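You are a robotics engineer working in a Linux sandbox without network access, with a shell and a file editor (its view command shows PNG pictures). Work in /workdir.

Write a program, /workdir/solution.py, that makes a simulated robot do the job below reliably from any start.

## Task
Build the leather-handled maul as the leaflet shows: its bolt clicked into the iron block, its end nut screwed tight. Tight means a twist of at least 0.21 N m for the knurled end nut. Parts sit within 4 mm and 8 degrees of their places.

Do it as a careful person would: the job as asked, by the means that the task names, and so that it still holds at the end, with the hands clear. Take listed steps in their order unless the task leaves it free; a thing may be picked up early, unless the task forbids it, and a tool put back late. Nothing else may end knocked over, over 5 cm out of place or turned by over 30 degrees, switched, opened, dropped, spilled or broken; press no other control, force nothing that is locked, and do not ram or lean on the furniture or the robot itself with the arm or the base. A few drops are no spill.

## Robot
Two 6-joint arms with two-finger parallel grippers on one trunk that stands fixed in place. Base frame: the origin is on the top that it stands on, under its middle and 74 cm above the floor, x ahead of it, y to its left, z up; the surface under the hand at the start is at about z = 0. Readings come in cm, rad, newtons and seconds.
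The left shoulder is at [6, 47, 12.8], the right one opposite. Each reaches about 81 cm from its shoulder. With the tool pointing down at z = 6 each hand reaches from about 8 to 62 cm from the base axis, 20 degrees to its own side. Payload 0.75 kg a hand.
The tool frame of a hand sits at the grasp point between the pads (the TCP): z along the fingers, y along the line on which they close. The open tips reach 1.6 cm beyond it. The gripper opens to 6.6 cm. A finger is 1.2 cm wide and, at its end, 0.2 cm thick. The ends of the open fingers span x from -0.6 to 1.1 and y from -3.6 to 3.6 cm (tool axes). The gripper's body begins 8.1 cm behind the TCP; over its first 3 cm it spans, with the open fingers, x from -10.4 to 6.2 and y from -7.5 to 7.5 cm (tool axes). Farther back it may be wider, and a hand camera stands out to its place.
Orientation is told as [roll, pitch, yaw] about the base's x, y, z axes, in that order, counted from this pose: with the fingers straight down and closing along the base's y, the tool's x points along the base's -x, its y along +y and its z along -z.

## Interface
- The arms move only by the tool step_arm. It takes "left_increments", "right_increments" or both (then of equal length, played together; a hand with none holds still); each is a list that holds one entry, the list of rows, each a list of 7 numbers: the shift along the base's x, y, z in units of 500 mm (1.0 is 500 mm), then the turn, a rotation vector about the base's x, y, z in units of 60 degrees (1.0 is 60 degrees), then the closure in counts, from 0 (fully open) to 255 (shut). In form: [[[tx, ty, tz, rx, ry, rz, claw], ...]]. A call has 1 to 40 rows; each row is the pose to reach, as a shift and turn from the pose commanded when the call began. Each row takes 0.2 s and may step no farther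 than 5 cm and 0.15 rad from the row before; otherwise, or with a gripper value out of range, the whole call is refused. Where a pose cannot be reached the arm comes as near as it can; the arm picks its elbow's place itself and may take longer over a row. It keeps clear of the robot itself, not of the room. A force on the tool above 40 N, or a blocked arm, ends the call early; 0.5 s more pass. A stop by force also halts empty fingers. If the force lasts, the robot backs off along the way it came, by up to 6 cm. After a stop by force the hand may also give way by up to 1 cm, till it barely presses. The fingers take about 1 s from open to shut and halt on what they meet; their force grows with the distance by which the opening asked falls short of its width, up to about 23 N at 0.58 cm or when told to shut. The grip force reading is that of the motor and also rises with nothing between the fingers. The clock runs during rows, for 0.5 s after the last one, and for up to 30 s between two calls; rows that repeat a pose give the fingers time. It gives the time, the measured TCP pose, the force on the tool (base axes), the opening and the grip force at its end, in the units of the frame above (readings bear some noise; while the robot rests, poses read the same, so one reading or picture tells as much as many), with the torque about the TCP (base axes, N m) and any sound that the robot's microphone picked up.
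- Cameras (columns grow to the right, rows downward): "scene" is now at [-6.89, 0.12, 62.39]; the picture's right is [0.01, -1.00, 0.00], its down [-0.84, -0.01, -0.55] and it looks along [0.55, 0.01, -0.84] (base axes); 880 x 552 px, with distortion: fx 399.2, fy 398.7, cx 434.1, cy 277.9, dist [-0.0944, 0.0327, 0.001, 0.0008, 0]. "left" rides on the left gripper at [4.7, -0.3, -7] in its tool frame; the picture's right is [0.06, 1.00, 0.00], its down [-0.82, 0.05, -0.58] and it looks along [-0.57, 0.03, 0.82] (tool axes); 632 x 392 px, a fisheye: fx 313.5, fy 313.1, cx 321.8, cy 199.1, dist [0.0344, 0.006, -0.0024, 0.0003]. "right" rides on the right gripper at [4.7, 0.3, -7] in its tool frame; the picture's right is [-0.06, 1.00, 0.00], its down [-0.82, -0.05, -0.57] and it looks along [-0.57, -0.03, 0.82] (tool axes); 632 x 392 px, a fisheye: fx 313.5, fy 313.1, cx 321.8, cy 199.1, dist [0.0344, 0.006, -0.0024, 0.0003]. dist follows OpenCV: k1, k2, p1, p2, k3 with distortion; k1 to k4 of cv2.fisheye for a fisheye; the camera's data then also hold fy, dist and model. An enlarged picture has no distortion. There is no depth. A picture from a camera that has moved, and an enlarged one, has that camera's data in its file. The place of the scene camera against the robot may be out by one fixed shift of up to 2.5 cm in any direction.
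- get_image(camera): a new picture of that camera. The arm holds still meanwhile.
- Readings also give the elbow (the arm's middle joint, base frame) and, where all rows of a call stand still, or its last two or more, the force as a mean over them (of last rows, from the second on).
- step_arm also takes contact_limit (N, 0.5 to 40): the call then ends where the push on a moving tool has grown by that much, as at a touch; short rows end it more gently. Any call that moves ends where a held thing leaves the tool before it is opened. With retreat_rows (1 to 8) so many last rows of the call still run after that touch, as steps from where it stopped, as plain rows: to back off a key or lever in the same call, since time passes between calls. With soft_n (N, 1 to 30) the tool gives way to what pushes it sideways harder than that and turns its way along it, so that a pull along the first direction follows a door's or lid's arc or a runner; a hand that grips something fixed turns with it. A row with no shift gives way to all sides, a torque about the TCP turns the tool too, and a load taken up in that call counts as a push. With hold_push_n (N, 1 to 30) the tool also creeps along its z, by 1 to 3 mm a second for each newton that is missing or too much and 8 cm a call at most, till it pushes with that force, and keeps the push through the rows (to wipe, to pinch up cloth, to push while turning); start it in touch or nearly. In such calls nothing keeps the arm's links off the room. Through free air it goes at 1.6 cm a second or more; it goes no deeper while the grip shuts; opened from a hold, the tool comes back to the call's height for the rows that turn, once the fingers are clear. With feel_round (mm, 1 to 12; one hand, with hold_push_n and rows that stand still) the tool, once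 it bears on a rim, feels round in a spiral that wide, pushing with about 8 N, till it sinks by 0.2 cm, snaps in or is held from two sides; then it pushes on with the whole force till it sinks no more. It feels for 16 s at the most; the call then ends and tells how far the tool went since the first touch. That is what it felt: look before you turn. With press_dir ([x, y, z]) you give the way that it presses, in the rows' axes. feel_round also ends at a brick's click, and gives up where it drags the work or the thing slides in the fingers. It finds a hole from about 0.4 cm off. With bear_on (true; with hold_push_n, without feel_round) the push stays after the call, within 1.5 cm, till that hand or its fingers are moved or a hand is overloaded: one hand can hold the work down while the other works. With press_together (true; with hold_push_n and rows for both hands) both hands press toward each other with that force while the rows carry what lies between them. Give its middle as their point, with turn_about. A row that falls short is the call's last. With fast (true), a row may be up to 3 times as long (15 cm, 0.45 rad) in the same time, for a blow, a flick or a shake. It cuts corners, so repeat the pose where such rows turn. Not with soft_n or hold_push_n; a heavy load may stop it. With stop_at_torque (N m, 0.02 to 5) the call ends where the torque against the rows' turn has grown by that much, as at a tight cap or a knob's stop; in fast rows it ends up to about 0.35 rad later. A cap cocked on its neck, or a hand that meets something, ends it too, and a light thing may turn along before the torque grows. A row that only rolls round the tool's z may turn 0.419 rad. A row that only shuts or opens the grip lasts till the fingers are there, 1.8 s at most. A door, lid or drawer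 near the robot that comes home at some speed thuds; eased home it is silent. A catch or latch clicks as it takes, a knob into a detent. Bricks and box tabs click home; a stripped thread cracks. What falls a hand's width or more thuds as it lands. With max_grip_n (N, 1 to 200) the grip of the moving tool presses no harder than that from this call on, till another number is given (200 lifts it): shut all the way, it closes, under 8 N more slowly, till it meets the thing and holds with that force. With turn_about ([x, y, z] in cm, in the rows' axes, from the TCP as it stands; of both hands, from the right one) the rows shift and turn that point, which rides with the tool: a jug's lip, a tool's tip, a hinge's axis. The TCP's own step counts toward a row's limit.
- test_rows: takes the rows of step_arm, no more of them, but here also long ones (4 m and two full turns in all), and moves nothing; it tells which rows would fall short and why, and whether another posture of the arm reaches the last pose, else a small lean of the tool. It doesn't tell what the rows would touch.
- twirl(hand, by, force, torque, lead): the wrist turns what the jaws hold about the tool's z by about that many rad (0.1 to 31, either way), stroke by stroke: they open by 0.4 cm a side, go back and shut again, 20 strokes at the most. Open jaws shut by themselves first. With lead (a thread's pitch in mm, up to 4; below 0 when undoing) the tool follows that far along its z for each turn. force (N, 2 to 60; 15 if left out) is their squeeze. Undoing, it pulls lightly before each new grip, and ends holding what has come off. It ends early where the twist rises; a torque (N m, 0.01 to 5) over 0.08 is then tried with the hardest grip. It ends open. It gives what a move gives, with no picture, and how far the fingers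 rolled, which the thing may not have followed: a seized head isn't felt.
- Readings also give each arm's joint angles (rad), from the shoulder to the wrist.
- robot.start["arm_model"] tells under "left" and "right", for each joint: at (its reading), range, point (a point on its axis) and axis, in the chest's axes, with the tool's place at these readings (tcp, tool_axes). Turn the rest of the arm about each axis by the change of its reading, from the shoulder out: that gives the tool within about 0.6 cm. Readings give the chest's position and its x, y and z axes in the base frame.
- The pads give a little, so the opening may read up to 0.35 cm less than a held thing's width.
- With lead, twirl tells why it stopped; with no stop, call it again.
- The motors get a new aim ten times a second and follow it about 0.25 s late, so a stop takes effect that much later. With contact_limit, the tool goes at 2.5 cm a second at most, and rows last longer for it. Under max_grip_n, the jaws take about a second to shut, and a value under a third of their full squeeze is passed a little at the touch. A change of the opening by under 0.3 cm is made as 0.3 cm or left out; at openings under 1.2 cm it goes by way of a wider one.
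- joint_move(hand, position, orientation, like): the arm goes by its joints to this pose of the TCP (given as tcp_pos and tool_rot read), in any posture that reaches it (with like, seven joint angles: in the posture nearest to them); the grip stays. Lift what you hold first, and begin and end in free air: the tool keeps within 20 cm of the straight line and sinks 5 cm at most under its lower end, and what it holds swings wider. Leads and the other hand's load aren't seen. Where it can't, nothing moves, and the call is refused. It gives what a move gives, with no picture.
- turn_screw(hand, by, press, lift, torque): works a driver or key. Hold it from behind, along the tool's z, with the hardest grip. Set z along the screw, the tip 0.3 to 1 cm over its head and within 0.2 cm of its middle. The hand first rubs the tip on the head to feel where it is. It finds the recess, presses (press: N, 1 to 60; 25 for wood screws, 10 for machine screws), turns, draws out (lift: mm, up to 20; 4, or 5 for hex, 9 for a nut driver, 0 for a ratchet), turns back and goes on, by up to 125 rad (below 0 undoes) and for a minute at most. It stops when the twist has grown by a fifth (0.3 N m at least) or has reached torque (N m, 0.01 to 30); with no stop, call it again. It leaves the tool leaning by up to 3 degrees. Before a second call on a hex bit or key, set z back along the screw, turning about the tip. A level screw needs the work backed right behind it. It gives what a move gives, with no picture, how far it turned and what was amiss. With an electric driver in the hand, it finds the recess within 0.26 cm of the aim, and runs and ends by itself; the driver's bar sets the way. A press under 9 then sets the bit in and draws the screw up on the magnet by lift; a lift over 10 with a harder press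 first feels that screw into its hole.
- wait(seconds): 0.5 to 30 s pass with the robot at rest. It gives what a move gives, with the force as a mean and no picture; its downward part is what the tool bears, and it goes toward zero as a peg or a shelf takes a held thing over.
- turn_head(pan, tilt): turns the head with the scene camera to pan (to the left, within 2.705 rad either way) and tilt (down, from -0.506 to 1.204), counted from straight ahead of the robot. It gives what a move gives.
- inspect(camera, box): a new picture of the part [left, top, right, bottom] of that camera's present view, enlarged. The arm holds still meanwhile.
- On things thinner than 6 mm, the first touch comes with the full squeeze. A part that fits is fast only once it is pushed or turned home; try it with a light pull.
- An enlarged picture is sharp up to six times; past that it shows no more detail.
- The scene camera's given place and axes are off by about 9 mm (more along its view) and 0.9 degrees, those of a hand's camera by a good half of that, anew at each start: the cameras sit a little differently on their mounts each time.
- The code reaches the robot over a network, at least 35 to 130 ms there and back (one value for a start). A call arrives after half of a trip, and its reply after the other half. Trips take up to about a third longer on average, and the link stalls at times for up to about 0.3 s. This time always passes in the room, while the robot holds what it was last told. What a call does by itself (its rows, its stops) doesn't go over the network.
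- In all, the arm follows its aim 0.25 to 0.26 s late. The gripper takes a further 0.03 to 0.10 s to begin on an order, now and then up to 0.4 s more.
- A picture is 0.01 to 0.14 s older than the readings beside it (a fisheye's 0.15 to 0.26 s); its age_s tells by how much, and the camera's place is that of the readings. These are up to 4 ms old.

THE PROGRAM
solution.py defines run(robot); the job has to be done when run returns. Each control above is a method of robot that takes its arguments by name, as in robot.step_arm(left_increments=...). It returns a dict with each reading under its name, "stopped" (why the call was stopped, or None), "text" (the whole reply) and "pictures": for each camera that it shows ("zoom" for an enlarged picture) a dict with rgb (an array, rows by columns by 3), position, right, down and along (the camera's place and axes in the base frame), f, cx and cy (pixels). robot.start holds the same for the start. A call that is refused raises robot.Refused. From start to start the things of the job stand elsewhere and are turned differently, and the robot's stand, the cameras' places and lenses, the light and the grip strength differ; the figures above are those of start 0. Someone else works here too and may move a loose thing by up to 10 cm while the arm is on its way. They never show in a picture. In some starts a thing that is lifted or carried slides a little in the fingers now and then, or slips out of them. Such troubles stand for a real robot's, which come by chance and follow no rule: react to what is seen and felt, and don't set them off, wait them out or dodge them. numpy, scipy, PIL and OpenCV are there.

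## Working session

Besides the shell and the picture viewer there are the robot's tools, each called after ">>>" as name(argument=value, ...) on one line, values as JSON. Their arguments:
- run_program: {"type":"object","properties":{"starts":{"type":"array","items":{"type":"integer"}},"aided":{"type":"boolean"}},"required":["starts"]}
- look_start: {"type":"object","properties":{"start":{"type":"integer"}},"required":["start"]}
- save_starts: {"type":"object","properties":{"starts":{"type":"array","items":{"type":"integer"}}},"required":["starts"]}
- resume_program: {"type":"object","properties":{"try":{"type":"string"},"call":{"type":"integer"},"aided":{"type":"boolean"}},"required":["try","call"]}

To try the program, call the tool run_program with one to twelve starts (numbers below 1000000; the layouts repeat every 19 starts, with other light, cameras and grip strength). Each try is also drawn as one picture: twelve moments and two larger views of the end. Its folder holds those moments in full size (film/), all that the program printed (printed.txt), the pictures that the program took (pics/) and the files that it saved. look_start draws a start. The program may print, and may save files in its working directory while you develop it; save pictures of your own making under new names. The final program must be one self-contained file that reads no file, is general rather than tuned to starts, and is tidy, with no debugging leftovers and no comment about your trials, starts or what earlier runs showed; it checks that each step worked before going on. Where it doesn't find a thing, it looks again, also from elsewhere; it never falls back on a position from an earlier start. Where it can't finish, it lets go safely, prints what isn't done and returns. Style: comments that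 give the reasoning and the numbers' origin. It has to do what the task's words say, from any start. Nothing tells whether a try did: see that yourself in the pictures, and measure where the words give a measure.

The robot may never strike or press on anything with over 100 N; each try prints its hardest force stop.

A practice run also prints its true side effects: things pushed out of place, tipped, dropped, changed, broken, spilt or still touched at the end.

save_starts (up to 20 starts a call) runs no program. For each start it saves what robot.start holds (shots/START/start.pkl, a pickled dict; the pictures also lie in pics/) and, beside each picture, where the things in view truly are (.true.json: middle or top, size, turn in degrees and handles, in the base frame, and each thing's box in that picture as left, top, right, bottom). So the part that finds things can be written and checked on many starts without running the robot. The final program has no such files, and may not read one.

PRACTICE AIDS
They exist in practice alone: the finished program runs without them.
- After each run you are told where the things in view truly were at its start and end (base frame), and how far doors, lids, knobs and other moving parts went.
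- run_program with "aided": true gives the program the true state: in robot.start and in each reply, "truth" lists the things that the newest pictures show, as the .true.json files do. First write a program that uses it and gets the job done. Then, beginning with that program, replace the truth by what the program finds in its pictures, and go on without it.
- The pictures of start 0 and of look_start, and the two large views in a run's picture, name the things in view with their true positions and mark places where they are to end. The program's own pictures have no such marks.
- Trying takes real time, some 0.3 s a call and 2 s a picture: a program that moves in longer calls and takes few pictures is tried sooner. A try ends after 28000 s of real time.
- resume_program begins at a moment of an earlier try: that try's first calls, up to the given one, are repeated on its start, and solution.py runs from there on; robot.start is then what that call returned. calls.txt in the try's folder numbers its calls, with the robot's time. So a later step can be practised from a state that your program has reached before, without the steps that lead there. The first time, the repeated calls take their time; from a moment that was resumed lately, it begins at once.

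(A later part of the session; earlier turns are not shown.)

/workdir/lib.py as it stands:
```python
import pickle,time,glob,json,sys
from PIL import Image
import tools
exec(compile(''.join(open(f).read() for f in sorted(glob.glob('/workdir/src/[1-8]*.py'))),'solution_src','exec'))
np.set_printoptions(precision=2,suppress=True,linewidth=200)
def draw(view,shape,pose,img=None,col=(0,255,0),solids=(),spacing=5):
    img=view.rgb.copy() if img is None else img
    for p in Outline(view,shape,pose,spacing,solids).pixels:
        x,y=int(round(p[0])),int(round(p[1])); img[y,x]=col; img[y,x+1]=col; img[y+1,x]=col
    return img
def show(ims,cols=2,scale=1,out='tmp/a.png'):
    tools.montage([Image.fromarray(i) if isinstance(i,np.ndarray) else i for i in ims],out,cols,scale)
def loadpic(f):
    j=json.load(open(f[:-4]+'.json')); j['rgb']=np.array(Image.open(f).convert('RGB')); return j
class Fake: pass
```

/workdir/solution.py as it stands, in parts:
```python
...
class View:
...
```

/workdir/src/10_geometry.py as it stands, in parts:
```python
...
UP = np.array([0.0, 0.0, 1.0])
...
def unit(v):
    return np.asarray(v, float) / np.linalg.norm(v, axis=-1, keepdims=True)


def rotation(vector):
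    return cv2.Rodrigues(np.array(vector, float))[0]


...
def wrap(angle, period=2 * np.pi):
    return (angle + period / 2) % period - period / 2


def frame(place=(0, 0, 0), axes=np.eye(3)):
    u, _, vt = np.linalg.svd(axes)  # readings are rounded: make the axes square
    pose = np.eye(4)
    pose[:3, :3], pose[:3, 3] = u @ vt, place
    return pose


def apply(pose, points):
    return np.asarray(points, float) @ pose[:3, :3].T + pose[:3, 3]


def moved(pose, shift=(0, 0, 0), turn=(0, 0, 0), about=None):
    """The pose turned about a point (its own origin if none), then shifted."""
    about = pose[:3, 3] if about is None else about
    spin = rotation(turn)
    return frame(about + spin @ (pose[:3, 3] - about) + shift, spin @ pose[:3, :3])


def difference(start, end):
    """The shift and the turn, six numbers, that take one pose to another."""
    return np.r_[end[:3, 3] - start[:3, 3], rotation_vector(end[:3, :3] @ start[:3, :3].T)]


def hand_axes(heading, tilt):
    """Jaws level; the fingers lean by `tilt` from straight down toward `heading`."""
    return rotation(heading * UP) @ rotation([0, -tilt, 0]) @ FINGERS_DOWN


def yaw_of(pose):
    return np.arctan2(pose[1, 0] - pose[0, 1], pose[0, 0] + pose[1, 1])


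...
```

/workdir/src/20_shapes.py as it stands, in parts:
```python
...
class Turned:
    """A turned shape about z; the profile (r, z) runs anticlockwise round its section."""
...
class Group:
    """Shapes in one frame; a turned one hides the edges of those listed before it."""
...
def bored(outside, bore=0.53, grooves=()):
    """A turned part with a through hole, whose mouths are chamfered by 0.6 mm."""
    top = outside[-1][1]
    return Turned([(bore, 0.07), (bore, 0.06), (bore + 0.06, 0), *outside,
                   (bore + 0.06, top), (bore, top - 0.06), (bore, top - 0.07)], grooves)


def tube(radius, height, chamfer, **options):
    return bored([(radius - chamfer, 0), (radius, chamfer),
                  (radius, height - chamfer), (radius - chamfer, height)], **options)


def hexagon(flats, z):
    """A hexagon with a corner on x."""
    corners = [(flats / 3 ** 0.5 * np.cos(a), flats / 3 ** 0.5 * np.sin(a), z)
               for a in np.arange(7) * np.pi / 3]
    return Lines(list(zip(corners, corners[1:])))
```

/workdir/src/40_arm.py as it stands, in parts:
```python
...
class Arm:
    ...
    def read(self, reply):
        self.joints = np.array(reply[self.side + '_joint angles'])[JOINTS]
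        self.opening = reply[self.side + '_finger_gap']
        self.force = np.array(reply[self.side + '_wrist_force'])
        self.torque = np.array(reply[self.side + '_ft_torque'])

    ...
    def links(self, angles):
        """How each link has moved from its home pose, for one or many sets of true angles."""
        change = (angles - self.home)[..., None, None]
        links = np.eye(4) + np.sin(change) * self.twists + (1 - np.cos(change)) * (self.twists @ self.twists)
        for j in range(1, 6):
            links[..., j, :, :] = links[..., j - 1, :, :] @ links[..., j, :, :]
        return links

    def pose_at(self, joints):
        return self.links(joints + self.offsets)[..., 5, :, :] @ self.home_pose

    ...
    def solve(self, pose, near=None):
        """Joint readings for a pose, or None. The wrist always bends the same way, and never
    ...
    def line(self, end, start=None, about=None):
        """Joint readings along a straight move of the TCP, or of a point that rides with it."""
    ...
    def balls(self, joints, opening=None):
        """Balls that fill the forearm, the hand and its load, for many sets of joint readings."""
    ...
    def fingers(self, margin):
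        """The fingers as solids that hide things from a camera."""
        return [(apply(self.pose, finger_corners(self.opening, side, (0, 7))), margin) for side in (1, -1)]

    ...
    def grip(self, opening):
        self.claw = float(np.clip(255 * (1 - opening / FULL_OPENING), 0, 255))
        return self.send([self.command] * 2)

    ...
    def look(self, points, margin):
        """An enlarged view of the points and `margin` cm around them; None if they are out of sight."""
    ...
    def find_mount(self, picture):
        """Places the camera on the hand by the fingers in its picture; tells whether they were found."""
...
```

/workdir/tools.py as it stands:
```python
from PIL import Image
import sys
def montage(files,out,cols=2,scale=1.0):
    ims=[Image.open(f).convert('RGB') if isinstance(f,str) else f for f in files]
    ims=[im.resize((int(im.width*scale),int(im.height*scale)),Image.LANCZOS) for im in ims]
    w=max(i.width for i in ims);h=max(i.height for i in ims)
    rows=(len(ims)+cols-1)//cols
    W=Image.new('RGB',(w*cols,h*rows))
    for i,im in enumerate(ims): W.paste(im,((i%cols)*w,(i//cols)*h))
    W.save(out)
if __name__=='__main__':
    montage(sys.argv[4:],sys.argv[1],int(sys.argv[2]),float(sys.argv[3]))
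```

```bash
cd /workdir && cat > src/50_parts.py <<'E'
# --------------------------------------------------------------------- parts
# Sizes as measured in enlarged pictures; each frame sits in the middle of the underside.

TRAY_FLOOR = 0.4
TRAY_RIM = 1.7
BOSS_TOP, SOCKET_FLOOR = 3.5, 2.2
BOLT_LENGTH, BOLT_RADIUS, HEAD_HEIGHT = 20.5, 0.5, 1.2
BOLT_TOP = SOCKET_FLOOR + BOLT_LENGTH


def disc(radius, bottom, top):
    return Turned([(0, bottom), (radius, bottom), (radius, top), (0, top)])


def shaft(bottom, top=BOLT_LENGTH):
    """The bolt between two heights; its tip, if that is included, is chamfered."""
    tip = [(BOLT_RADIUS, top - 0.12), (BOLT_RADIUS - 0.12, top), (0, top)]
    return Turned([(BOLT_RADIUS, bottom)] + (tip if top == BOLT_LENGTH else [(BOLT_RADIUS, top)]))


IRON = Turned([(0, 0), (5.9, 0), (6.2, 0.3), (6.2, 1.9), (5.9, SOCKET_FLOOR), (0, SOCKET_FLOOR)])
BOSS = disc(1.8, SOCKET_FLOOR, BOSS_TOP)
SOCKET = hexagon(1.76, BOSS_TOP)
CUP = Turned([(0, 0), (1.4, 0), (1.4, 1.3), (1.1, 1.3), (1.1, 1.29)])


class Kind:
    """A kind of part: its shape, and how a hand takes it.

    `hold` is the height of the fingertips' lowest corner over its underside.
    `tilts` are the leans of the hand (degrees), the best first. The bolt has
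    to pass in front of the hand: it meets the hand's housing 13 cm above the
    part at 45 degrees, and clears it from 55 on.
    """

    def __init__(self, name, shape, hold, tilts, radius=None, height=None):
        self.name, self.shape, self.hold, self.tilts = name, shape, hold, np.radians(tilts)
        self.radius = shape.radius if radius is None else radius
        self.height = shape.height if height is None else height

    def grasp(self, pose, heading, tilt):
        """The tool's pose for taking the part that stands at `pose`.

        The jaws close in toward their tips, so they touch a little beyond
        the part's axis; that is where the tips' corner goes.
        """
        axes = hand_axes(heading, tilt)
        ahead = (0.1 + 0.07 * self.radius) * np.array([np.cos(heading), np.sin(heading), 0])
        return frame(pose[:3, 3] + ahead + self.hold * UP - axes @ TIP_CORNER, axes)


RING = tube(1.7, 1.6, 0.04, grooves=(0.4, 0.8, 1.2))
BLOCK = Kind('iron block', Group(IRON, BOSS), 0, [], 6.2, BOSS_TOP)
BOLT = Kind('bolt', Group(CUP, shaft(HEAD_HEIGHT, 6)), 2.3, [55], BOLT_RADIUS, BOLT_LENGTH)
PLATE = Kind('end plate', tube(2.6, 0.9, 0.1), 0.15, [47])
CORE = Kind('core weight', tube(1.55, 5.4, 0.2), 2.0, [55])
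NYLON = Kind('nylon head', tube(2.8, 5.6, 0.2, bore=1.6), 2.0, [55])
FERRULE = Kind('ferrule', bored([(2.2, 0), (2.2, 0.6), (1.7, 1.5)]), 0.12, [45, 38])
TAN, BLACK, RED = (Kind(colour + ' ring', RING, 0.35, [45, 38]) for colour in ('tan', 'black', 'red'))
POMMEL = Kind('pommel', bored([(1.7, 0), (2, 0.4), (2, 1.2), (1.9, 1.3)]), 0.35, [45, 38, 30])
NUT = Kind('end nut', Turned([(0, 0), (1.45, 0), (1.45, 1.6), (1.15, 1.9), (0, 1.9)]), 0.4, [45, 38])

# The leaflet's steps 3 to 13, from the block up.
STACK = [PLATE, CORE, NYLON, PLATE, FERRULE, TAN, BLACK, RED, BLACK, TAN, POMMEL]


class Thing:
    """A part where it was last seen."""

    def __init__(self, kind, pose):
        self.kind, self.pose = kind, pose
        self.floor = pose[2, 3]  # the height of what it stands on

    @property
    def place(self):
        return self.pose[:3, 3]

    def points(self):
        """Corners of a box round its lowest 6 cm, to aim a camera at."""
        r, h = max(self.kind.radius, 1.4), min(self.kind.height, 6)
        return apply(self.pose, [(x, y, z) for x, y in ((r, 0), (0, r), (-r, 0), (0, -r)) for z in (0, h)])


E
cat > src/60_room.py <<'E'
# ------------------------------------------------------- calibration and paths


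class Calibration:
    """Finds the joints' offsets and the cameras' turn from looks at standing parts.

    Every part stands upright at a known height, and the block stays in one
    place; the offsets are those with which all looks agree on that.
    """

    def __init__(self, arms):
        self.arms = list(arms.values())
        self.looks = []
        self.turns = np.zeros((2, 3))  # of each camera about the fingertips, which fixed its place

    def add(self, arm, fit, height, block=False):
        seen = np.linalg.inv(arm.pose @ arm.mount) @ fit.pose
        # 1 mm and 0.3 degrees: what constant offsets leave unexplained.
        noise = fit.covariance[:5, :5] + np.diag([0.1, 0.1, 0.1, 0.005, 0.005]) ** 2
        self.looks.append((self.arms.index(arm), arm.joints, seen, noise, height, block))
        for _ in range(3):
            self.improve()
        fit.pose = arm.pose @ arm.mount @ seen

    def improve(self):
        """One Gauss-Newton step for 2 x 6 offsets, 2 x 3 camera turns and the block's x and y."""
        spread = np.r_[np.full(12, 0.04), np.full(6, 0.008), 100, 100]
        information = np.diag(spread ** -2.0)
        gradient = -information @ np.r_[self.arms[0].offsets, self.arms[1].offsets, self.turns.ravel(), 0, 0]
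        poses = [self.arms[i].pose_at(joints) @ self.arms[i].mount @ seen for i, joints, seen, *_ in self.looks]
        blocks = [pose[:2, 3] for pose, look in zip(poses, self.looks) if look[-1]]
        middle = np.median(blocks, 0) if blocks else np.zeros(2)
        for pose, (i, joints, _, noise, height, block) in zip(poses, self.looks):
            arm, tool = self.arms[i], self.arms[i].pose_at(joints)
            error = np.r_[pose[:3, 3] - (*middle, height), np.cross(UP, pose[:3, 2])[:2]]
            jacobian = np.zeros((5, 20))
            jacobian[:, 6 * i:6 * i + 6] = arm.jacobian(joints, pose[:3, 3])[:5]
            lever = np.cross(tool[:3, :3].T, pose[:3, 3] - apply(tool, FINGER_END)).T
            jacobian[:, 12 + 3 * i:15 + 3 * i] = np.vstack([lever, tool[:2, :3]])
            jacobian[:2, 18:] = -np.eye(2)
            rows = slice(0 if block else 2, 5)
            weight = np.linalg.inv(noise[rows, rows])
            weight /= 1 + error[rows] @ weight @ error[rows] / 25  # a look that is far out counts less
            information += jacobian[rows].T @ weight @ jacobian[rows]
            gradient -= jacobian[rows].T @ weight @ error[rows]
        step = np.linalg.solve(information, gradient)
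        for i, arm in enumerate(self.arms):
            turn = step[12 + 3 * i:15 + 3 * i]
            arm.offsets = arm.offsets + step[6 * i:6 * i + 6]
            arm.mount = moved(arm.mount, turn=turn, about=FINGER_END)
            self.turns[i] += turn


class Room:
    """What stands about, and the ways past it."""

    def __init__(self, arms):
        self.arms = arms
        self.things = []
        self.random = np.random.default_rng(0)

    def pillars(self, without=()):
        """Upright cylinders (x, y, radius, top): the things, the head's pole and the arms' feet."""
        pillars = [(*thing.place[:2], thing.kind.radius, thing.place[2] + thing.kind.height)
                   for thing in self.things if thing not in without]
        for arm in self.arms.values():
            pillars += [(*arm.shoulder[:2], 10.5, 3), (*arm.shoulder[:2], 6.5, 16)]
        return np.array(pillars + [(0, 0, 4, 70)])

    def clearance(self, arm, path, opening=None, without=(), floor=TRAY_RIM):
        """The least room round the arm, in cm, at each point of a path."""
        centres, radii = arm.balls(path, opening)
        pillars = self.pillars(without)
        beside = np.linalg.norm(centres[:, :, None, :2] - pillars[:, :2], axis=3) - pillars[:, 2]
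        above = centres[:, :, None, 2] - pillars[:, 3]
        room = np.hypot(np.maximum(beside, 0), np.maximum(above, 0)) + np.minimum(np.maximum(beside, above), 0)
        room = np.minimum(room.min(2), centres[..., 2] - floor)
        if self.things:
            # The leaflet stands behind the farthest thing and leans back from it.
            edge = max(thing.place[0] + thing.kind.radius for thing in self.things) + 2.5
            room = np.minimum(room, edge + 0.3 * centres[..., 2] - centres[..., 0])
        for other in self.arms.values():
            if other is not arm:
                others, sizes = other.balls(other.joints)
                others, sizes = others[0, sizes > 0], sizes[sizes > 0]
                room = np.minimum(room, (np.linalg.norm(centres[:, :, None] - others, axis=3) - sizes).min(2))
        elbows = apply_each(arm.links(np.atleast_2d(path) + arm.offsets)[:, 1], arm.points[2])
        upper_arm = arm.shoulder + np.linspace(0.15, 0.75, 4)[:, None] * (elbows - arm.shoulder)[:, None]
        own = np.linalg.norm(centres[:, 6:, None] - upper_arm[:, None], axis=3).min(2) - 4.5
        room[:, 6:] = np.minimum(room[:, 6:], own)
        return (room - radii).min(1)

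    def route(self, arm, goal, margin=3.0):
        """A path of joint readings to `goal` that keeps the margin, but for where it starts and ends."""
        start = arm.joints
        ends = self.clearance(arm, np.array([start, goal]))

        def through(*stops):
            return np.vstack([np.linspace(a, b, int(np.abs(b - a).max() / 0.04) + 2)[1:]
                              for a, b in zip(stops, stops[1:])])

        def shortfall(path):
            places = arm.pose_at(np.vstack([start, path]))[:, :3, 3]
            gone = np.cumsum(np.linalg.norm(np.diff(places, axis=0), axis=1))
            wanted = np.minimum(margin, np.minimum(ends[0] + 0.15 * gone, ends[1] + 0.15 * (gone[-1] - gone)) - 0.3)
            return (wanted - self.clearance(arm, path)).max()

        def raised(joints, by):
            higher = arm.solve(moved(arm.pose_at(joints), by * UP), joints)
            return joints if higher is None or np.abs(higher - joints).max() > 2 else higher

        heights = arm.pose_at(np.array([start, goal]))[:, 2, 3]
        plans = [(start, goal)] + [(start, raised(start, max(0, top - heights[0])),
                                    raised(goal, max(0, top - heights[1])), goal) for top in (12, 18, 24, 30, 35)]
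        for size in np.linspace(0.15, 0.7, 60):  # failing those, by way of a posture picked at random
            _, up, down, _ = plans[self.random.integers(1, 6)]
            via = np.clip((up + down) / 2 + self.random.normal(0, size, 6), *arm.limits)
            via[4] = max(via[4], 0.3)
            plans.append((start, up, via, down, goal))
        for plan in plans:
            path = through(*plan)
            if shortfall(path) <= 0:
                return np.vstack([start, path])
        return self.route(arm, goal, margin / 2) if margin > 1 else None


E
cat >> src/10_geometry.py <<'E'
def apply_each(poses, point):
    return poses[..., :3, :3] @ point + poses[..., :3, 3]


E
cat > src/70_job.py <<'E'
# ----------------------------------------------------------------------- job


class Trouble(Exception):
    """A step didn't work out."""


class Job:
    def __init__(self, robot):
        self.robot = robot
        self.arms = {}
        for side in ('left', 'right'):
            self.arms[side] = Arm(robot, side, self.arms)
        self.room = Room(self.arms)
        self.calibration = Calibration(self.arms)
        self.block = None

    def other(self, arm):
        return next(other for other in self.arms.values() if other is not arm)

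    # -- moving

    def go(self, arm, pose, opening=None, margin=3.0):
        """Takes the hand to a pose by a free way."""
        goal = arm.solve(pose)
        path = None if goal is None else self.room.route(arm, goal, margin)
        if path is None:
            raise Trouble('no free way for the %s arm' % arm.side)
        return arm.follow(path, opening=opening)

    def slide(self, arm, pose, speed=1.5, about=None, **options):
        """Takes the hand straight to a pose nearby."""
        path = arm.line(pose, about=about)
        if path is None:
            raise Trouble('the %s arm cannot reach' % arm.side)
        return arm.follow(path, speed, **options)

    def park(self, arm):
        place = arm.shoulder * (1, 0.62, 0) + (16, 0, 31)
        self.go(arm, frame(place, hand_axes(arm.bearing(place) / 2, 0.1)))

    def camera_on(self, arm, target, heading, tilt, distance, off_axis=0.38):
        """The tool's pose with the target `distance` from the camera, `off_axis` rad from the tool's z."""
        axes = hand_axes(heading, tilt)
        local = arm.mount[:3, 3] + distance * np.array([-np.sin(off_axis), 0, np.cos(off_axis)])
        return frame(target - axes @ local, axes)

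    # -- looking

    def see(self, arm, thing, reach):
        """Looks for a standing thing within `reach` of where it is believed; tells whether it is there."""
        upright = frame(thing.place, rotation(yaw_of(thing.pose) * UP))
        view = arm.look(thing.points(), 0.7 * reach + 0.6)
        if view is None:
            return None
        lean = 0.06 if reach > 2 else 0.02
        fit = find(view, thing.kind.shape, upright, [reach] * 3 + [lean, lean, 1e-3], reach, min(reach, 1.5),
                   arm.fingers(0.1), (24, 12, 6, 3, 2.5) if thing.kind is BLOCK else (12, 6, 3, 2.5))
        if fit.support < 0.4:
            return None
        self.calibration.add(arm, fit, thing.floor, thing.kind is BLOCK)
        thing.pose = fit.pose
        return view

    def calibrate(self, arm):
        """Looks at the block from several sides."""
        seen = 0
        for aside, tilt, distance in ((0, 0.35, 24), (0.8, 0.6, 19), (0.5, 0.3, 28), (-0.6, 0.5, 27), (-0.7, 0.7, 19)):
            heading = arm.bearing(self.block.place) - aside * np.sign(arm.bearing(self.block.place))
            for more in (0, 0.15, 0.3):
                pose = self.camera_on(arm, self.block.place + 2 * UP, heading, tilt + more, distance)
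                joints = arm.solve(pose)
                if joints is not None and self.room.clearance(arm, joints)[0] > 3:
                    self.go(arm, pose)
                    seen += self.see(arm, self.block, 4.5 if seen < 2 else 2.0) is not None
                    break
        if seen < 3:
            raise Trouble('the block is not to be seen')

    # -- taking

    def plan_grasp(self, arm, thing):
        """The heading and lean with which the arm takes a thing most easily; None if it cannot."""
        kind, options = thing.kind, []
        opening = min(FULL_OPENING, 2 * kind.radius + 1.8)
        for rank, tilt in enumerate(kind.tilts):
            for heading in arm.bearing(thing.place) + np.radians(np.arange(-165, 166, 15)):
                grasp = kind.grasp(thing.pose, heading, tilt)
                joints = arm.solve(grasp)
                if joints is None:
                    continue
                paths = [arm.line(moved(grasp, shift), joints) for shift in (-6 * grasp[:3, 2], 7 * UP)]
                if any(path is None for path in paths):
                    continue
                path = np.vstack(paths)
                room = self.room.clearance(arm, path, opening, [thing], floor=-10).min()
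                if room > 0.5:
                    cost = (rank + 2 * max(0, 2 - room) + 5 * max(0, 0.6 - path[:, 4].min())
                            + 0.5 * abs(wrap(heading - self.work_heading(arm))) + 0.3 * np.abs(path[:, 3]).max())
                    options.append((cost, heading, tilt))
        return min(options)[1:] if options else None

    def work_heading(self, arm):
        """Half a radian off the arm's own line keeps its wrist bent all the way down the bolt."""
        bearing = arm.bearing(self.block.place)
        return bearing - 0.5 * np.sign(bearing)

    def take(self, arm, thing):
        kind = thing.kind
        plan = self.plan_grasp(arm, thing)
        if plan is None:
            raise Trouble('the %s is out of reach' % kind.name)
        opening = min(FULL_OPENING, 2 * kind.radius + 2.4)

        def short_of_grasp(by):
            grasp = kind.grasp(thing.pose, *plan)
            return moved(grasp, -by * grasp[:3, 2])

        self.go(arm, short_of_grasp(6), FULL_OPENING)
        if self.see(arm, thing, 3.0) is None:
            raise Trouble('the %s is not there' % kind.name)
        self.slide(arm, short_of_grasp(3.0))
        if self.see(arm, thing, 0.8) is None:
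            raise Trouble('the %s is not there' % kind.name)
        self.slide(arm, short_of_grasp(0), 1.0, opening=opening)
        self.in_hand = np.linalg.inv(arm.pose) @ thing.pose
        note('at grasp', difference(short_of_grasp(0), arm.pose))
        arm.grip(0)
        note('gap', arm.opening, 'F', arm.force)
        self.room.things.remove(thing)
        self.slide(arm, moved(arm.pose, 7 * UP), 1.0)
        note('lifted', arm.opening, 'F', arm.force)
        heights = np.arange(kind.radius / 2, kind.height, max(kind.radius, 1.5))
        arm.load = np.c_[apply(self.in_hand, np.outer(heights, UP)), np.full(len(heights), kind.radius)]

    def watch(self, arm):
        """Sets a hand where its camera has the whole bolt in view, square to the other's."""
        heading = self.work_heading(self.other(arm))
        heading -= 1.85 * np.sign(heading)
        self.go(arm, self.camera_on(arm, self.block.place + 13 * UP, heading, 0.55, 25, 0.6), FULL_OPENING)


E
cat > src/90_dev.py <<'E'
import pickle, os, time, base64, zlib
np.set_printoptions(precision=2, suppress=True, linewidth=200)
LOG = []; CALLS = [0]; T0 = time.time()
def note(*a):
    a = [np.round(x, 2) if isinstance(x, (float, np.ndarray)) else x for x in a]
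    with open('notes.txt', 'a') as f: print('[%d]' % CALLS[0], *a, file=f)
class Recorder:
    def __init__(s, robot): s.r = robot; s.start = robot.start; s.Refused = robot.Refused; s.last = robot.start; s.truth = robot.start.get('truth')
    def __getattr__(s, name):
        def call(**kw):
            r = getattr(s.r, name)(**kw); CALLS[0] += 1
            if r.get('truth'): s.truth = r['truth']
            for p in r.get('pictures', {}).values(): p['call'] = CALLS[0]
            if 'left_tcp_pos' in r: s.last = r
            if r.get('stopped'): note('STOPPED', r['stopped'])
            for k in r:
                if 'sound' in k or 'heard' in k: note('SOUND', k, r[k])
            LOG.append(dict(call=CALLS[0], name=name, kw=kw, r={k: v for k, v in r.items() if k != 'pictures'}))
            return r
        return call
_view_init = View.__init__
def _vi(s, picture, pose=None):
    _view_init(s, picture, pose); s.call = picture.get('call', 0)
View.__init__ = _vi
_find = find
def find(view, shape, pose, *a, **k):
    t = time.process_time(); f = _find(view, shape, pose, *a, **k)
    LOG.append(dict(call=view.call, name='find', cam=view.pose.copy(), args=pickle_shapes((shape, pose, a, k)), pose=f.pose.copy(), support=f.support, cov=f.covariance))
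    d = difference(pose, f.pose)
    note('  find', view.call, 'sup', f.support, 'd', d[:3], np.degrees(d[3:]).round(1), 't', time.process_time() - t)
    return f
def pickle_shapes(o):
    if isinstance(o, (list, tuple)): return type(o)(pickle_shapes(x) for x in o)
    if isinstance(o, dict): return {k: pickle_shapes(x) for k, x in o.items()}
    if type(o).__name__ in ('Turned', 'Lines', 'Group', 'Prism'): return {'__cls__': type(o).__name__, **pickle_shapes(o.__dict__)}
    return o
class _P(pickle.Pickler):
    def persistent_id(s, o):
        if isinstance(o, Recorder): return 'robot'
        if isinstance(o, Kind): return 'kind:' + o.name
        if isinstance(o, type) and o.__name__ in globals() and globals()[o.__name__] is o and o.__module__ == Job.__module__: return 'cls:' + o.__name__
    def reducer_override(s, o):
        if type(o).__module__ == Job.__module__ and not isinstance(o, type) and hasattr(o, '__dict__'):
            d = dict(o.__dict__)
            if isinstance(o, View): d['smoothed'] = {}; d['rgb'] = np.zeros(d['rgb'].shape, np.uint8)
            import copyreg
            return copyreg._reconstructor, (type(o), object, None), d
        return NotImplemented
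def checkpoint(job, name):
    import io
    b = io.BytesIO(); _P(b, 4).dump(job)
    with open('ck_%s_%d.txt' % (name, CALLS[0]), 'w') as f: f.write(base64.b64encode(zlib.compress(b.getvalue())).decode())
    note('CHECKPOINT', name, 'robot t', job.robot.last['time'], 'real', time.time() - T0)
def restore(robot, text, calls):
    import io
    class U(pickle.Unpickler):
        def persistent_load(s, i):
            if i == 'robot': return robot
            if i[:4] == 'cls:': return globals()[i[4:]]
            return next(v for v in globals().values() if isinstance(v, Kind) and v.name == i[5:])
    CALLS[0] = calls
    return U(io.BytesIO(zlib.decompress(base64.b64decode(text)))).load()
def truth_things(robot, noise=0.8):
    T = robot.truth; T = T['things'] if isinstance(T, dict) else T; rng = np.random.default_rng(0); sh = rng.normal(0, noise, 2); out = []
    names = {'iron': BLOCK, 'nylon': NYLON, 'plate': PLATE, 'ferrule': FERRULE, 'core': CORE, 'tan ': TAN, 'black': BLACK, 'red ': RED, 'pommel': POMMEL, 'bolt': BOLT, 'nut': NUT}
    for t in T:
        for n, k in names.items():
            if n in t['name']: out.append(Thing(k, frame([*(np.array(t['centre'][:2]) + sh), t['foot_top_z'][0]])))
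    return out
def truth(robot, name):
    T = robot.truth; T = T['things'] if isinstance(T, dict) else T
    return [(t['centre'], t['yaw'], t['tilt'], t['foot_top_z']) for t in T if name in t['name']]
def run(robot):
    robot = Recorder(robot)
    try: experiment(robot)
    except Exception:
        import traceback; note(traceback.format_exc()); print(traceback.format_exc()[-600:])
    finally:
        note('END real', time.time() - T0, 'robot', robot.last['time'])
        pickle.dump(LOG, open('log.pkl', 'wb'))
E
cat > build.py <<'E'
import sys,glob,os
src=''.join(open(f).read() for f in sorted(glob.glob('src/[0-8]*.py')))
if len(sys.argv)>1:
    src+=open('src/90_dev.py').read()+open(sys.argv[1]).read()
    if len(sys.argv)>2:
        f=glob.glob(sys.argv[2])[-1]; n=int(f[:-4].split('_')[-1]); src+='\nCK=(%r,%d)\n'%(open(f).read(),n); print('resume call',n,f)
open('solution.py','w').write(src.rstrip()+'\n'); compile(src,'solution.py','exec')
E
cat > x1.py <<'E'
def experiment(robot):
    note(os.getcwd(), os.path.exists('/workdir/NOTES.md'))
    job = Job(robot); L, R = job.arms['left'], job.arms['right']
    for a in (L, R): note('mount', a.find_mount(robot.start['pictures'][a.side]))
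    job.room.things = truth_things(robot); job.block = next(t for t in job.room.things if t.kind is BLOCK)
    for a in (L, R): job.slide(a, moved(a.pose, (29 - a.pose[2, 3]) * UP), 3)
    for a in (L, R): job.park(a)
    for a in (R, L):
        job.calibrate(a); note('offsets', np.degrees(a.offsets), np.degrees(job.calibration.turns), job.block.place, 'bias', a.bias * 1e3)
        if a is R: job.park(a)
    job.watch(R)
    robot.get_image(camera='right')
    checkpoint(job, 'cal')
    job.take(L, next(t for t in job.room.things if t.kind is BOLT))
    robot.get_image(camera='left')
    goal = frame(job.block.place * (1, 1, 0) + (BOSS_TOP + 1.2) * UP)
    job.go(L, BOLT.grasp(goal, job.work_heading(L), BOLT.tilts[0]))
    checkpoint(job, 'bolt')
    robot.get_image(camera='left'); robot.get_image(camera='right'); robot.get_image(camera='scene')
    pts = goal[:3, 3] + np.array([[0, 0, 2], [0, 0, -2]])
    for a in (L, R): a.look(pts, 1.5)
    note(truth(robot, 'bolt'), truth(robot, 'iron'), (L.pose @ job.in_hand)[:3, 3])
E
cat > t_plan.py <<'E'
from lib import *
def note(*a): pass
names = {'iron': BLOCK, 'nylon': NYLON, 'plate': PLATE, 'ferrule': FERRULE, 'core': CORE, 'tan ': TAN, 'black': BLACK, 'red ': RED, 'pommel': POMMEL, 'bolt': BOLT, 'nut': NUT}
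def world(s):
    r=Fake(); r.start=pickle.load(open(f'shots/{s}/start.pkl','rb')); job=Job(r)
    T=json.load(open(f'shots/{s}/pics/000_scene.true.json'))['things']
    job.room.things=[Thing(k,frame([*t['centre'][:2],t['foot_top_z'][0]])) for t in T for n,k in names.items() if n in t['name']]
    job.block=next(t for t in job.room.things if t.kind is BLOCK)
    for a in job.arms.values():
        def follow(path,*x,a=a,**k): a.joints=path[-1]; return {'stopped':None}
        a.follow=follow
    return job
if __name__=='__main__':
  for s in map(int,sys.argv[1:]):
    job=world(s); L,R=job.arms.values(); t=time.time()
    for a in (L,R): job.slide(a, moved(a.pose, (29 - a.pose[2, 3]) * UP), 3)
    for a in (L,R): job.park(a)
    n=[]
    job.see=lambda arm,th,reach: n.append(arm.side[0]) or 1
    job.calibrate(R); job.park(R); job.calibrate(L); job.watch(R)
    out=[]
    for k in [BOLT]+STACK+[NUT]:
        th=next(t for t in job.room.things if t.kind is k); a=L if th.place[1]>job.block.place[1] else R
        if k is TAN and a.side=='right' and len(out)==6: job.park(R); job.watch(L)
        p=job.plan_grasp(a,th); out.append('%s:%s'%(k.name[:3],None if p is None else '%d/%d'%(np.degrees(wrap(p[0]-a.bearing(th.place))),round(np.degrees(p[1])))))
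        if k is BOLT: th.pose=frame(job.block.place+[0,0,2.2])
        else: job.room.things.remove(th)
    print(s,''.join(n),' '.join(out),'%.1f'%(time.time()-t))
E
python3 t_plan.py 0 3 6 8 10 17
```

```text
0 rrrrrlllll bol:29/55 end:-45/47 cor:-29/55 nyl:29/55 end:-29/47 fer:45/45 tan:-75/45 bla:-59/45 red:-59/45 bla:-90/45 tan:-45/45 pom:-45/45 end:45/45 3.4Traceback (most recent call last):
  File "/workdir/t_plan.py", line 16, in <module>
    for a in (L,R): job.slide(a, moved(a.pose, (29 - a.pose[2, 3]) * UP), 3)
                    ~~~~~~~~~^^^^^^^^^^^^^^^^^^^^^^^^^^^^^^^^^^^^^^^^^^^^^^^
  File "solution_src", line 835, in slide
lib.Trouble: the right arm cannot reach
```

```bash
cd /workdir && python3 - <<'E'
s=open('src/70_job.py').read()
s=s.replace('''    def camera_on(''','''    def rise(self, arm):
        """Lifts a hand over all that may stand on the table, drawing it in if it is stretched out."""
        inward = unit((arm.shoulder - arm.pose[:3, 3]) * (1, 1, 0))
        for by in (0, 2, 4, 8):
            path = arm.line(moved(arm.pose, max(0, 28 - arm.pose[2, 3]) * UP + by * inward))
            if path is not None:
                return arm.follow(path)

    def camera_on(''',1)
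open('src/70_job.py','w').write(s)
for f in('x1.py','t_plan.py'):
    s=open(f).read().replace("job.slide(a, moved(a.pose, (29 - a.pose[2, 3]) * UP), 3)","job.rise(a)"); open(f,'w').write(s)
E
python3 t_plan.py 3 6 8 10 17; python3 build.py x1.py; wc -l src/*
```

```text
3 rrrllll bol:-59/55 end:119/47 cor:-45/55 nyl:29/55 end:-59/47 fer:45/45 tan:45/45 bla:-150/45 red:-90/45 bla:29/45 tan:-45/45 pom:-59/45 end:-59/45 2.9
6 rrrrrllll bol:29/55 end:29/47 cor:-30/55 nyl:29/55 end:29/47 fer:45/45 tan:-75/45 bla:-59/45 red:-59/45 bla:-75/45 tan:-59/45 pom:-105/45 end:59/45 3.0
8 rrrrllll bol:45/55 end:119/47 cor:-29/55 nyl:29/55 end:45/47 fer:45/45 tan:-90/45 bla:-75/45 red:-75/45 bla:-59/45 tan:-45/45 pom:-90/45 end:75/45 2.8
10 rrrrrlllll bol:-30/55 end:-30/47 cor:-30/55 nyl:-29/55 end:-45/47 fer:45/45 tan:-75/45 bla:-59/45 red:-59/45 bla:-90/45 tan:-45/45 pom:-29/45 end:29/45 3.1
17 rrrlll bol:45/55 end:-75/47 cor:-29/55 nyl:29/55 end:-45/47 fer:45/45 tan:-90/45 bla:-75/45 red:-75/45 bla:-105/45 tan:-45/45 pom:-135/45 end:90/45 2.7
   82 src/10_geometry.py
  100 src/20_shapes.py
  177 src/30_vision.py
  232 src/40_arm.py
   83 src/50_parts.py
  126 src/60_room.py
  150 src/70_job.py
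   80 src/90_dev.py
 1030 total
```

>>> run_program(starts=[0], aided=true)

```text
start 0: the program ran to its end; ended at 75 s after 39 calls; force stops 0; side effects: maul bolt is still touched; picture: runs/008_start0/film.png
truly, at the start (base frame, cm): iron block middle [37.7, -1.3, 1.8], turned 153.0 degrees; nylon maul head middle [35.6, 14.7, 3.2], turned -91.0 degrees; brass end plate middle [26.5, 29.3, 0.9], turned -91.0 degrees; brass end plate middle [26.4, 21.3, 0.9], turned -91.0 degrees; silver ferrule middle [26.3, 13.8, 1.2], turned -91.0 degrees; steel core weight middle [35.9, 21.7, 3.1], turned -91.0 degrees; tan leather grip ring middle [34.8, -16.5, 1.2], turned -90.0 degrees; black leather grip ring middle [26.3, -16.5, 1.2], turned -90.0 degrees; black leather grip ring middle [34.8, -30.5, 1.2], turned -90.0 degrees; red leather grip ring middle [34.8, -23.5, 1.2], turned -90.0 degrees; tan leather grip ring middle [26.3, -23.5, 1.2], turned -90.0 degrees; brass pommel middle [26.3, -31.0, 1.1], turned -90.0 degrees; long hex bolt middle [36.0, 29.2, 10.6], turned -91.0 degrees; knurled end nut middle [30.8, -37.0, 1.4], turned -90.0 degrees; head parts tray middle [30.9, 21.8, 0.9], turned -91.0 degrees; grip parts tray middle [30.3, -26.5, 0.7], turned -90.0 degrees
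truly, at the end (base frame, cm): iron block middle [37.7, -1.3, 1.8], turned 153.0 degrees; nylon maul head middle [35.6, 14.7, 3.2], turned -91.0 degrees; brass end plate middle [26.5, 29.3, 0.9], turned -91.0 degrees; brass end plate middle [26.4, 21.3, 0.9], turned -91.0 degrees; silver ferrule middle [26.3, 13.8, 1.2], turned -91.0 degrees; tan leather grip ring middle [34.8, -16.5, 1.2], turned -90.0 degrees; black leather grip ring middle [26.3, -16.5, 1.2], turned -90.0 degrees; black leather grip ring middle [34.8, -30.5, 1.2], turned -90.0 degrees; red leather grip ring middle [34.8, -23.5, 1.2], turned -90.0 degrees; tan leather grip ring middle [26.3, -23.5, 1.2], turned -90.0 degrees; brass pommel middle [26.3, -31.0, 1.1], turned -90.0 degrees; long hex bolt middle [37.5, -1.3, 13.8], turned -119.0 degrees; knurled end nut middle [30.8, -37.0, 1.4], turned -90.0 degrees; leaflet middle [57.8, -4.4, 13.3], turned -90.0 degrees; grip parts tray middle [30.3, -26.5, 0.7], turned -90.0 degrees; head parts tray middle [30.9, 21.8, 0.9], turned -91.0 degrees
```

```bash
cd /workdir && cat runs/008_start0/notes.txt; ls runs/008_start0 runs/008_start0/pics | tr '\n' ' '; P=runs/008_start0/pics; python3 tools.py tmp/a.png 3 0.7 $P/035_left.png $P/036_right.png $P/037_scene.png $P/038_zoom.png $P/039_zoom.png
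```

```text
[0] /workdir/runs/008_start0 True
[0]   find 0 sup 0.95 d [ 0.49  0.15 -0.35] [0.5 0.2 0. ] t 0.53
[0] mount True
[0]   find 0 sup 0.96 d [-0.15  0.02  0.16] [-0.   0.1 -0.3] t 0.57
[0] mount True
[6]   find 6 sup 0.78 d [ 0.24 -0.84 -0.43] [-1.4  0.9  0. ] t 0.27
[8]   find 8 sup 0.7 d [-0.18  0.46  0.33] [ 1.2 -0.5  0. ] t 0.28
[10]   find 10 sup 0.73 d [-0.01  0.04 -0.07] [-0.  0.  0.] t 0.4
[12]   find 12 sup 0.75 d [0.02 0.01 0.05] [0.2 0.1 0. ] t 0.39
[14]   find 14 sup 0.72 d [-0.03  0.01  0.03] [0.2 0.1 0. ] t 0.43
[14] offsets [ 0.    0.14 -0.17  1.07 -1.36 -2.01] [[ 0.    0.    0.  ]
 [ 0.15 -0.15 -0.08]] [38.06 -1.09  0.02] bias [-8.7   9.24 -0.04  6.12 30.88 -7.72]
[17]   find 17 sup 0.72 d [-0.75 -1.1   0.78] [-3.4  1.2 -0. ] t 0.29
[19]   find 19 sup 0.71 d [-0.07  0.03 -0.12] [0.4 0.4 0. ] t 0.24
[21]   find 21 sup 0.72 d [ 0.04 -0.05  0.01] [-0.  0. -0.] t 0.46
[23]   find 23 sup 0.73 d [-0.06 -0.02 -0.03] [-0.1  0.1 -0. ] t 0.34
[23] offsets [ 0.34  0.16  0.05 -2.89  1.97  0.01] [[-0.05 -0.07  0.  ]
 [ 0.14 -0.15 -0.08]] [37.47 -0.66 -0.02] bias [ -9.43  13.27 -10.72  11.55  34.29  -5.93]
[25] CHECKPOINT cal robot t 52.4 real 81.96
[27]   find 27 sup 0.58 d [-0.8   0.77 -0.09] [0.3 0.4 0. ] t 0.18
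[29]   find 29 sup 0.58 d [ 0.01  0.03 -0.03] [ 0.1 -0.   0. ] t 0.25
[30] at grasp [-0.05 -0.01 -0.17 -0.    0.   -0.  ]
[31] gap 0.9 F [-2.7  3.   1.4]
[32] lifted 0.9 F [ 0.  -0.5 -6. ]
[34] CHECKPOINT bolt robot t 74.6 real 119.52
[39] [([37.5, -1.3, 13.8], -119.0, 1, [3.6, 24.1])] [([37.7, -1.3, 1.8], 153.0, 0, [0.0, 3.5])] [37.15 -0.59  3.53]
[39] END real 133.56 robot 74.6
runs/008_start0: calls.txt ck_bolt_34.txt ck_cal_25.txt film film.png log.pkl notes.txt pics printed.txt solution.py  runs/008_start0/pics: 000_left.json 000_left.png 000_right.json 000_right.png 000_scene.json 000_scene.png 008_zoom.json 008_zoom.png 010_zoom.json 010_zoom.png 013_zoom.json 013_zoom.png 015_zoom.json 015_zoom.png 018_zoom.json 018_zoom.png 022_zoom.json 022_zoom.png 025_zoom.json 025_zoom.png 027_zoom.json 027_zoom.png 030_zoom.json 030_zoom.png 032_right.json 032_right.png 035_zoom.json 035_zoom.png 037_zoom.json 037_zoom.png 042_left.json 042_left.png 045_left.json 045_left.png 046_right.json 046_right.png 047_scene.json 047_scene.png 048_zoom.json 048_zoom.png 049_zoom.json 049_zoom.png Traceback (most recent call last):
  File "/workdir/tools.py", line 12, in <module>
    montage(sys.argv[4:],sys.argv[1],int(sys.argv[2]),float(sys.argv[3]))
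    ~~~~~~~^^^^^^^^^^^^^^^^^^^^^^^^^^^^^^^^^^^^^^^^^^^^^^^^^^^^^^^^^^^^^^
  File "/workdir/tools.py", line 4, in montage
    ims=[Image.open(f).convert('RGB') if isinstance(f,str) else f for f in files]
         ~~~~~~~~~~^^^
    fp = builtins.open(filename, "rb")
FileNotFoundError: [Errno 2] No such file or directory: 'runs/008_start0/pics/035_left.png'
```

View /workdir/tmp/a.png

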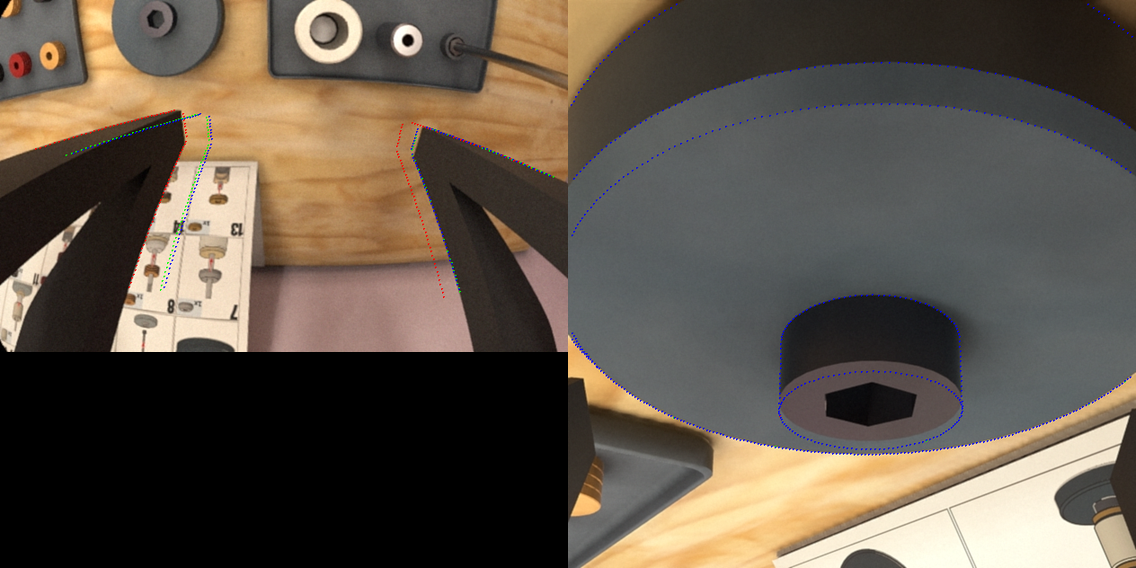

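```bash
cd /workdir && cat >> lib.py <<'E'
def unshape(o):
    if isinstance(o,(list,tuple)): return type(o)(unshape(x) for x in o)
    if isinstance(o,dict) and '__cls__' in o:
        x=object.__new__(globals()[o['__cls__']]); x.__dict__.update({k:unshape(v) for k,v in o.items() if k!='__cls__'}); return x
    if isinstance(o,dict): return {k:unshape(v) for k,v in o.items()}
    return o
class Run:
    def __init__(s,name):
        s.dir=sorted(glob.glob(f'/workdir/runs/{name}*'))[0]; s.log=pickle.load(open(s.dir+'/log.pkl','rb'))
        calls=[e['call'] for e in s.log if e['name'] in('get_image','inspect')]
        files=sorted(glob.glob(s.dir+'/pics/*.png'),key=lambda f:int(f.split('/')[-1].split('_')[0]))
        s.files=dict(zip(calls,files[len(files)-len(calls):]))
    def finds(s,call): return [e for e in s.log if e['name']=='find' and e['call']==call]
    def view(s,call):
        f=s.finds(call); return View(loadpic(s.files[call]),f[0]['cam'] if f else None)
    def overlay(s,call,gamma=.75,prior=False):
        v=s.view(call); img=(255*(v.rgb/255.)**gamma).astype(np.uint8)
        for e,c in zip(s.finds(call),[(0,255,0),(0,255,255),(255,0,255),(255,255,0)]*5):
            shape,pose,a,k=unshape(e['args']); solids=k.get('solids',a[3] if len(a)>3 else ())
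            if prior: draw(v,shape,pose,img,(255,0,0),solids,9)
            draw(v,shape,e['pose'],img,c,solids,7)
        return img
E
cat > ov.py <<'E'
from lib import *
r=Run(sys.argv[1]); cols=int(sys.argv[2]); sc=float(sys.argv[3])
show([r.overlay(int(c)) for c in sys.argv[4:]],cols,sc)
E
python3 ov.py 008 3 .7 35 36 37 38 39 29; python3 - <<'E'
from lib import *
r=Run('008'); st=pickle.load(open('shots/0/start.pkl','rb')); f=Fake(); f.start=st
A={h:Arm(f,h,{}) for h in('left','right')}; C={h:A[h].pose for h in A}; Q={h:A[h].joints for h in A}
for e in r.log:
    if e['name']=='step_arm':
        h='left' if 'left_increments' in e['kw'] else 'right'; rows=np.array(e['kw'][h+'_increments'][0]); a=A[h]
        C[h]=moved(C[h],rows[-1,:3]*50,rows[-1,3:6]*np.radians(60)); q=np.array(e['r'][h+'_joint angles'])[JOINTS]
        qc=a.solve(C[h],q); d=difference(C[h],a.pose_at(q))
        print(e['call'],h[0],len(rows),e['r']['time'],'q-qc',((q-qc)*1e3).round(0),'dq',(q-Q[h]).round(2),d[:3],np.degrees(d[3:]).round(1)); Q[h]=q
E
```

```text
1 l 4 2.5 q-qc [ 0. -2. -3.  2.  5.  0.] dq [ 0.    0.04 -0.16  0.    0.13  0.  ] [-0.08  0.04  0.16] [-0.1  0.1 -0. ]
2 r 5 4.1 q-qc [-0. -2. -0.  1. -0. -3.] dq [ 0.    0.06 -0.27  0.    0.21  0.  ] [-0.03 -0.    0.08] [ 0.1 -0.   0.2]
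3 l 11 7.0 q-qc [-10.  10. -27.  14.  13.  -8.] dq [-0.04 -0.74  0.72 -0.04 -0.11 -0.46] [ 0.11 -0.19  0.55] [-0.6  0.4 -0.1]
4 r 12 10.0 q-qc [ -8.   7. -21.  10.  14.  -3.] dq [-0.05 -0.82  0.85 -0.04 -0.15 -0.47] [0.05 0.08 0.45] [ 0.3  0.4 -0.1]
5 r 15 13.7 q-qc [-10.  -7.   8.  21.   6. -16.] dq [ 0.09  0.61 -0.02  0.06 -0.82 -0.46] [-0.08 -0.37 -0.  ] [ 0.1  0.9 -0. ]
7 r 14 17.5 q-qc [ -1. -16.  27.  -4. -12.   2.] dq [ 0.31  0.21 -0.07 -0.71  0.03  1.48] [-0.12 -0.47 -0.01] [0.  0.  0.3]
9 r 8 20.2 q-qc [-0.  8. 21.  2. -8. -4.] dq [-0.12 -0.18 -0.14  0.48  0.28 -0.71] [-0.15 -0.21 -1.06] [-1.1  0.6  0.3]
11 r 18 25.0 q-qc [ -9.  22. -16.  15.  34.  -8.] dq [-0.52 -0.03  0.2   0.67 -0.18 -1.85] [-0.05 -0.07 -0.45] [-0.3  2.1  0.4]
13 r 6 27.4 q-qc [-11.  -3.  -9.   4.  33.  -5.] dq [ 0.01  0.18  0.06  0.34 -0.21 -0.4 ] [-0.03 -0.25  0.43] [0.3 0.9 0.7]
15 r 21 32.8 q-qc [-15.   7.  -6.  14.   5. -15.] dq [ 0.24 -0.79 -0.04 -0.86  0.89  1.98] [ 0.12 -0.   -0.01] [0.1 0.8 0.2]
16 l 16 36.7 q-qc [ -7. -16.  24.  19.   4. -15.] dq [ 0.12  0.64 -0.07  0.05 -0.79 -0.46] [-0.37  0.64 -0.11] [ 0.2  1.  -0.1]
18 l 14 40.6 q-qc [  1. -19.  32.  -6. -10.  -1.] dq [ 0.32  0.2  -0.07 -0.65 -0.04  1.48] [-0.19  0.59 -0.04] [ 0.4 -0.1 -0.5]
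20 l 9 43.4 q-qc [  4.  11.  22.   2. -13.   4.] dq [-0.13 -0.18 -0.13  0.5   0.27 -0.73] [-0.29  0.02 -1.26] [ 1.   0.6 -0.1]
22 l 18 48.3 q-qc [ -7.  25. -19.   9.  37.  -3.] dq [-0.54 -0.03  0.2   0.66 -0.17 -1.87] [-0.04  0.03 -0.59] [ 0.7  2.1 -0.6]
24 r 15 52.4 q-qc [-10.  -6. -11.  20.  32. -15.] dq [-0.21  0.4   0.14  0.46 -0.75 -1.3 ] [-0.22 -0.13  0.57] [0.5 1.  0.6]
26 l 40 61.5 q-qc [  3. -34.   0.  17.   5. -30.] dq [ 0.51 -0.39  1.04 -1.96 -0.28  3.45] [-0.02 -0.01  0.79] [-0.5 -0.5 -0.3]
28 l 5 63.5 q-qc [ -4. -38.  24.  -2.  -8. -21.] dq [-0.11  0.11  0.   -0.19 -0.04  0.15] [-0.3   0.51  0.41] [ 0.1 -0.1 -0.8]
30 l 6 65.7 q-qc [ -4. -32.  26. -12.  -8.  -6.] dq [-0.09  0.12 -0.04 -0.16 -0.02  0.12] [-0.38  0.48  0.35] [-0.  -0.1 -0.8]
31 l 2 67.1 q-qc [ -4. -32.  24.  -6.  -8. -11.] dq [ 0.    0.   -0.    0.01  0.   -0.01] [-0.37  0.48  0.36] [ 0.   0.  -0.6]
32 l 12 70.2 q-qc [ 1. -4. 18.  0. -2. -4.] dq [ 0.   -0.26 -0.08  0.4  -0.01 -0.51] [-0.37  0.42 -0.47] [ 0.8  0.5 -0.2]
34 l 18 74.6 q-qc [ -1. -10.  14. -20.  -9.  17.] dq [ 0.24  0.68 -0.8   0.05 -0.18 -0.27] [-0.1   0.16  0.13] [-0.3 -0.1 -0.4]
```

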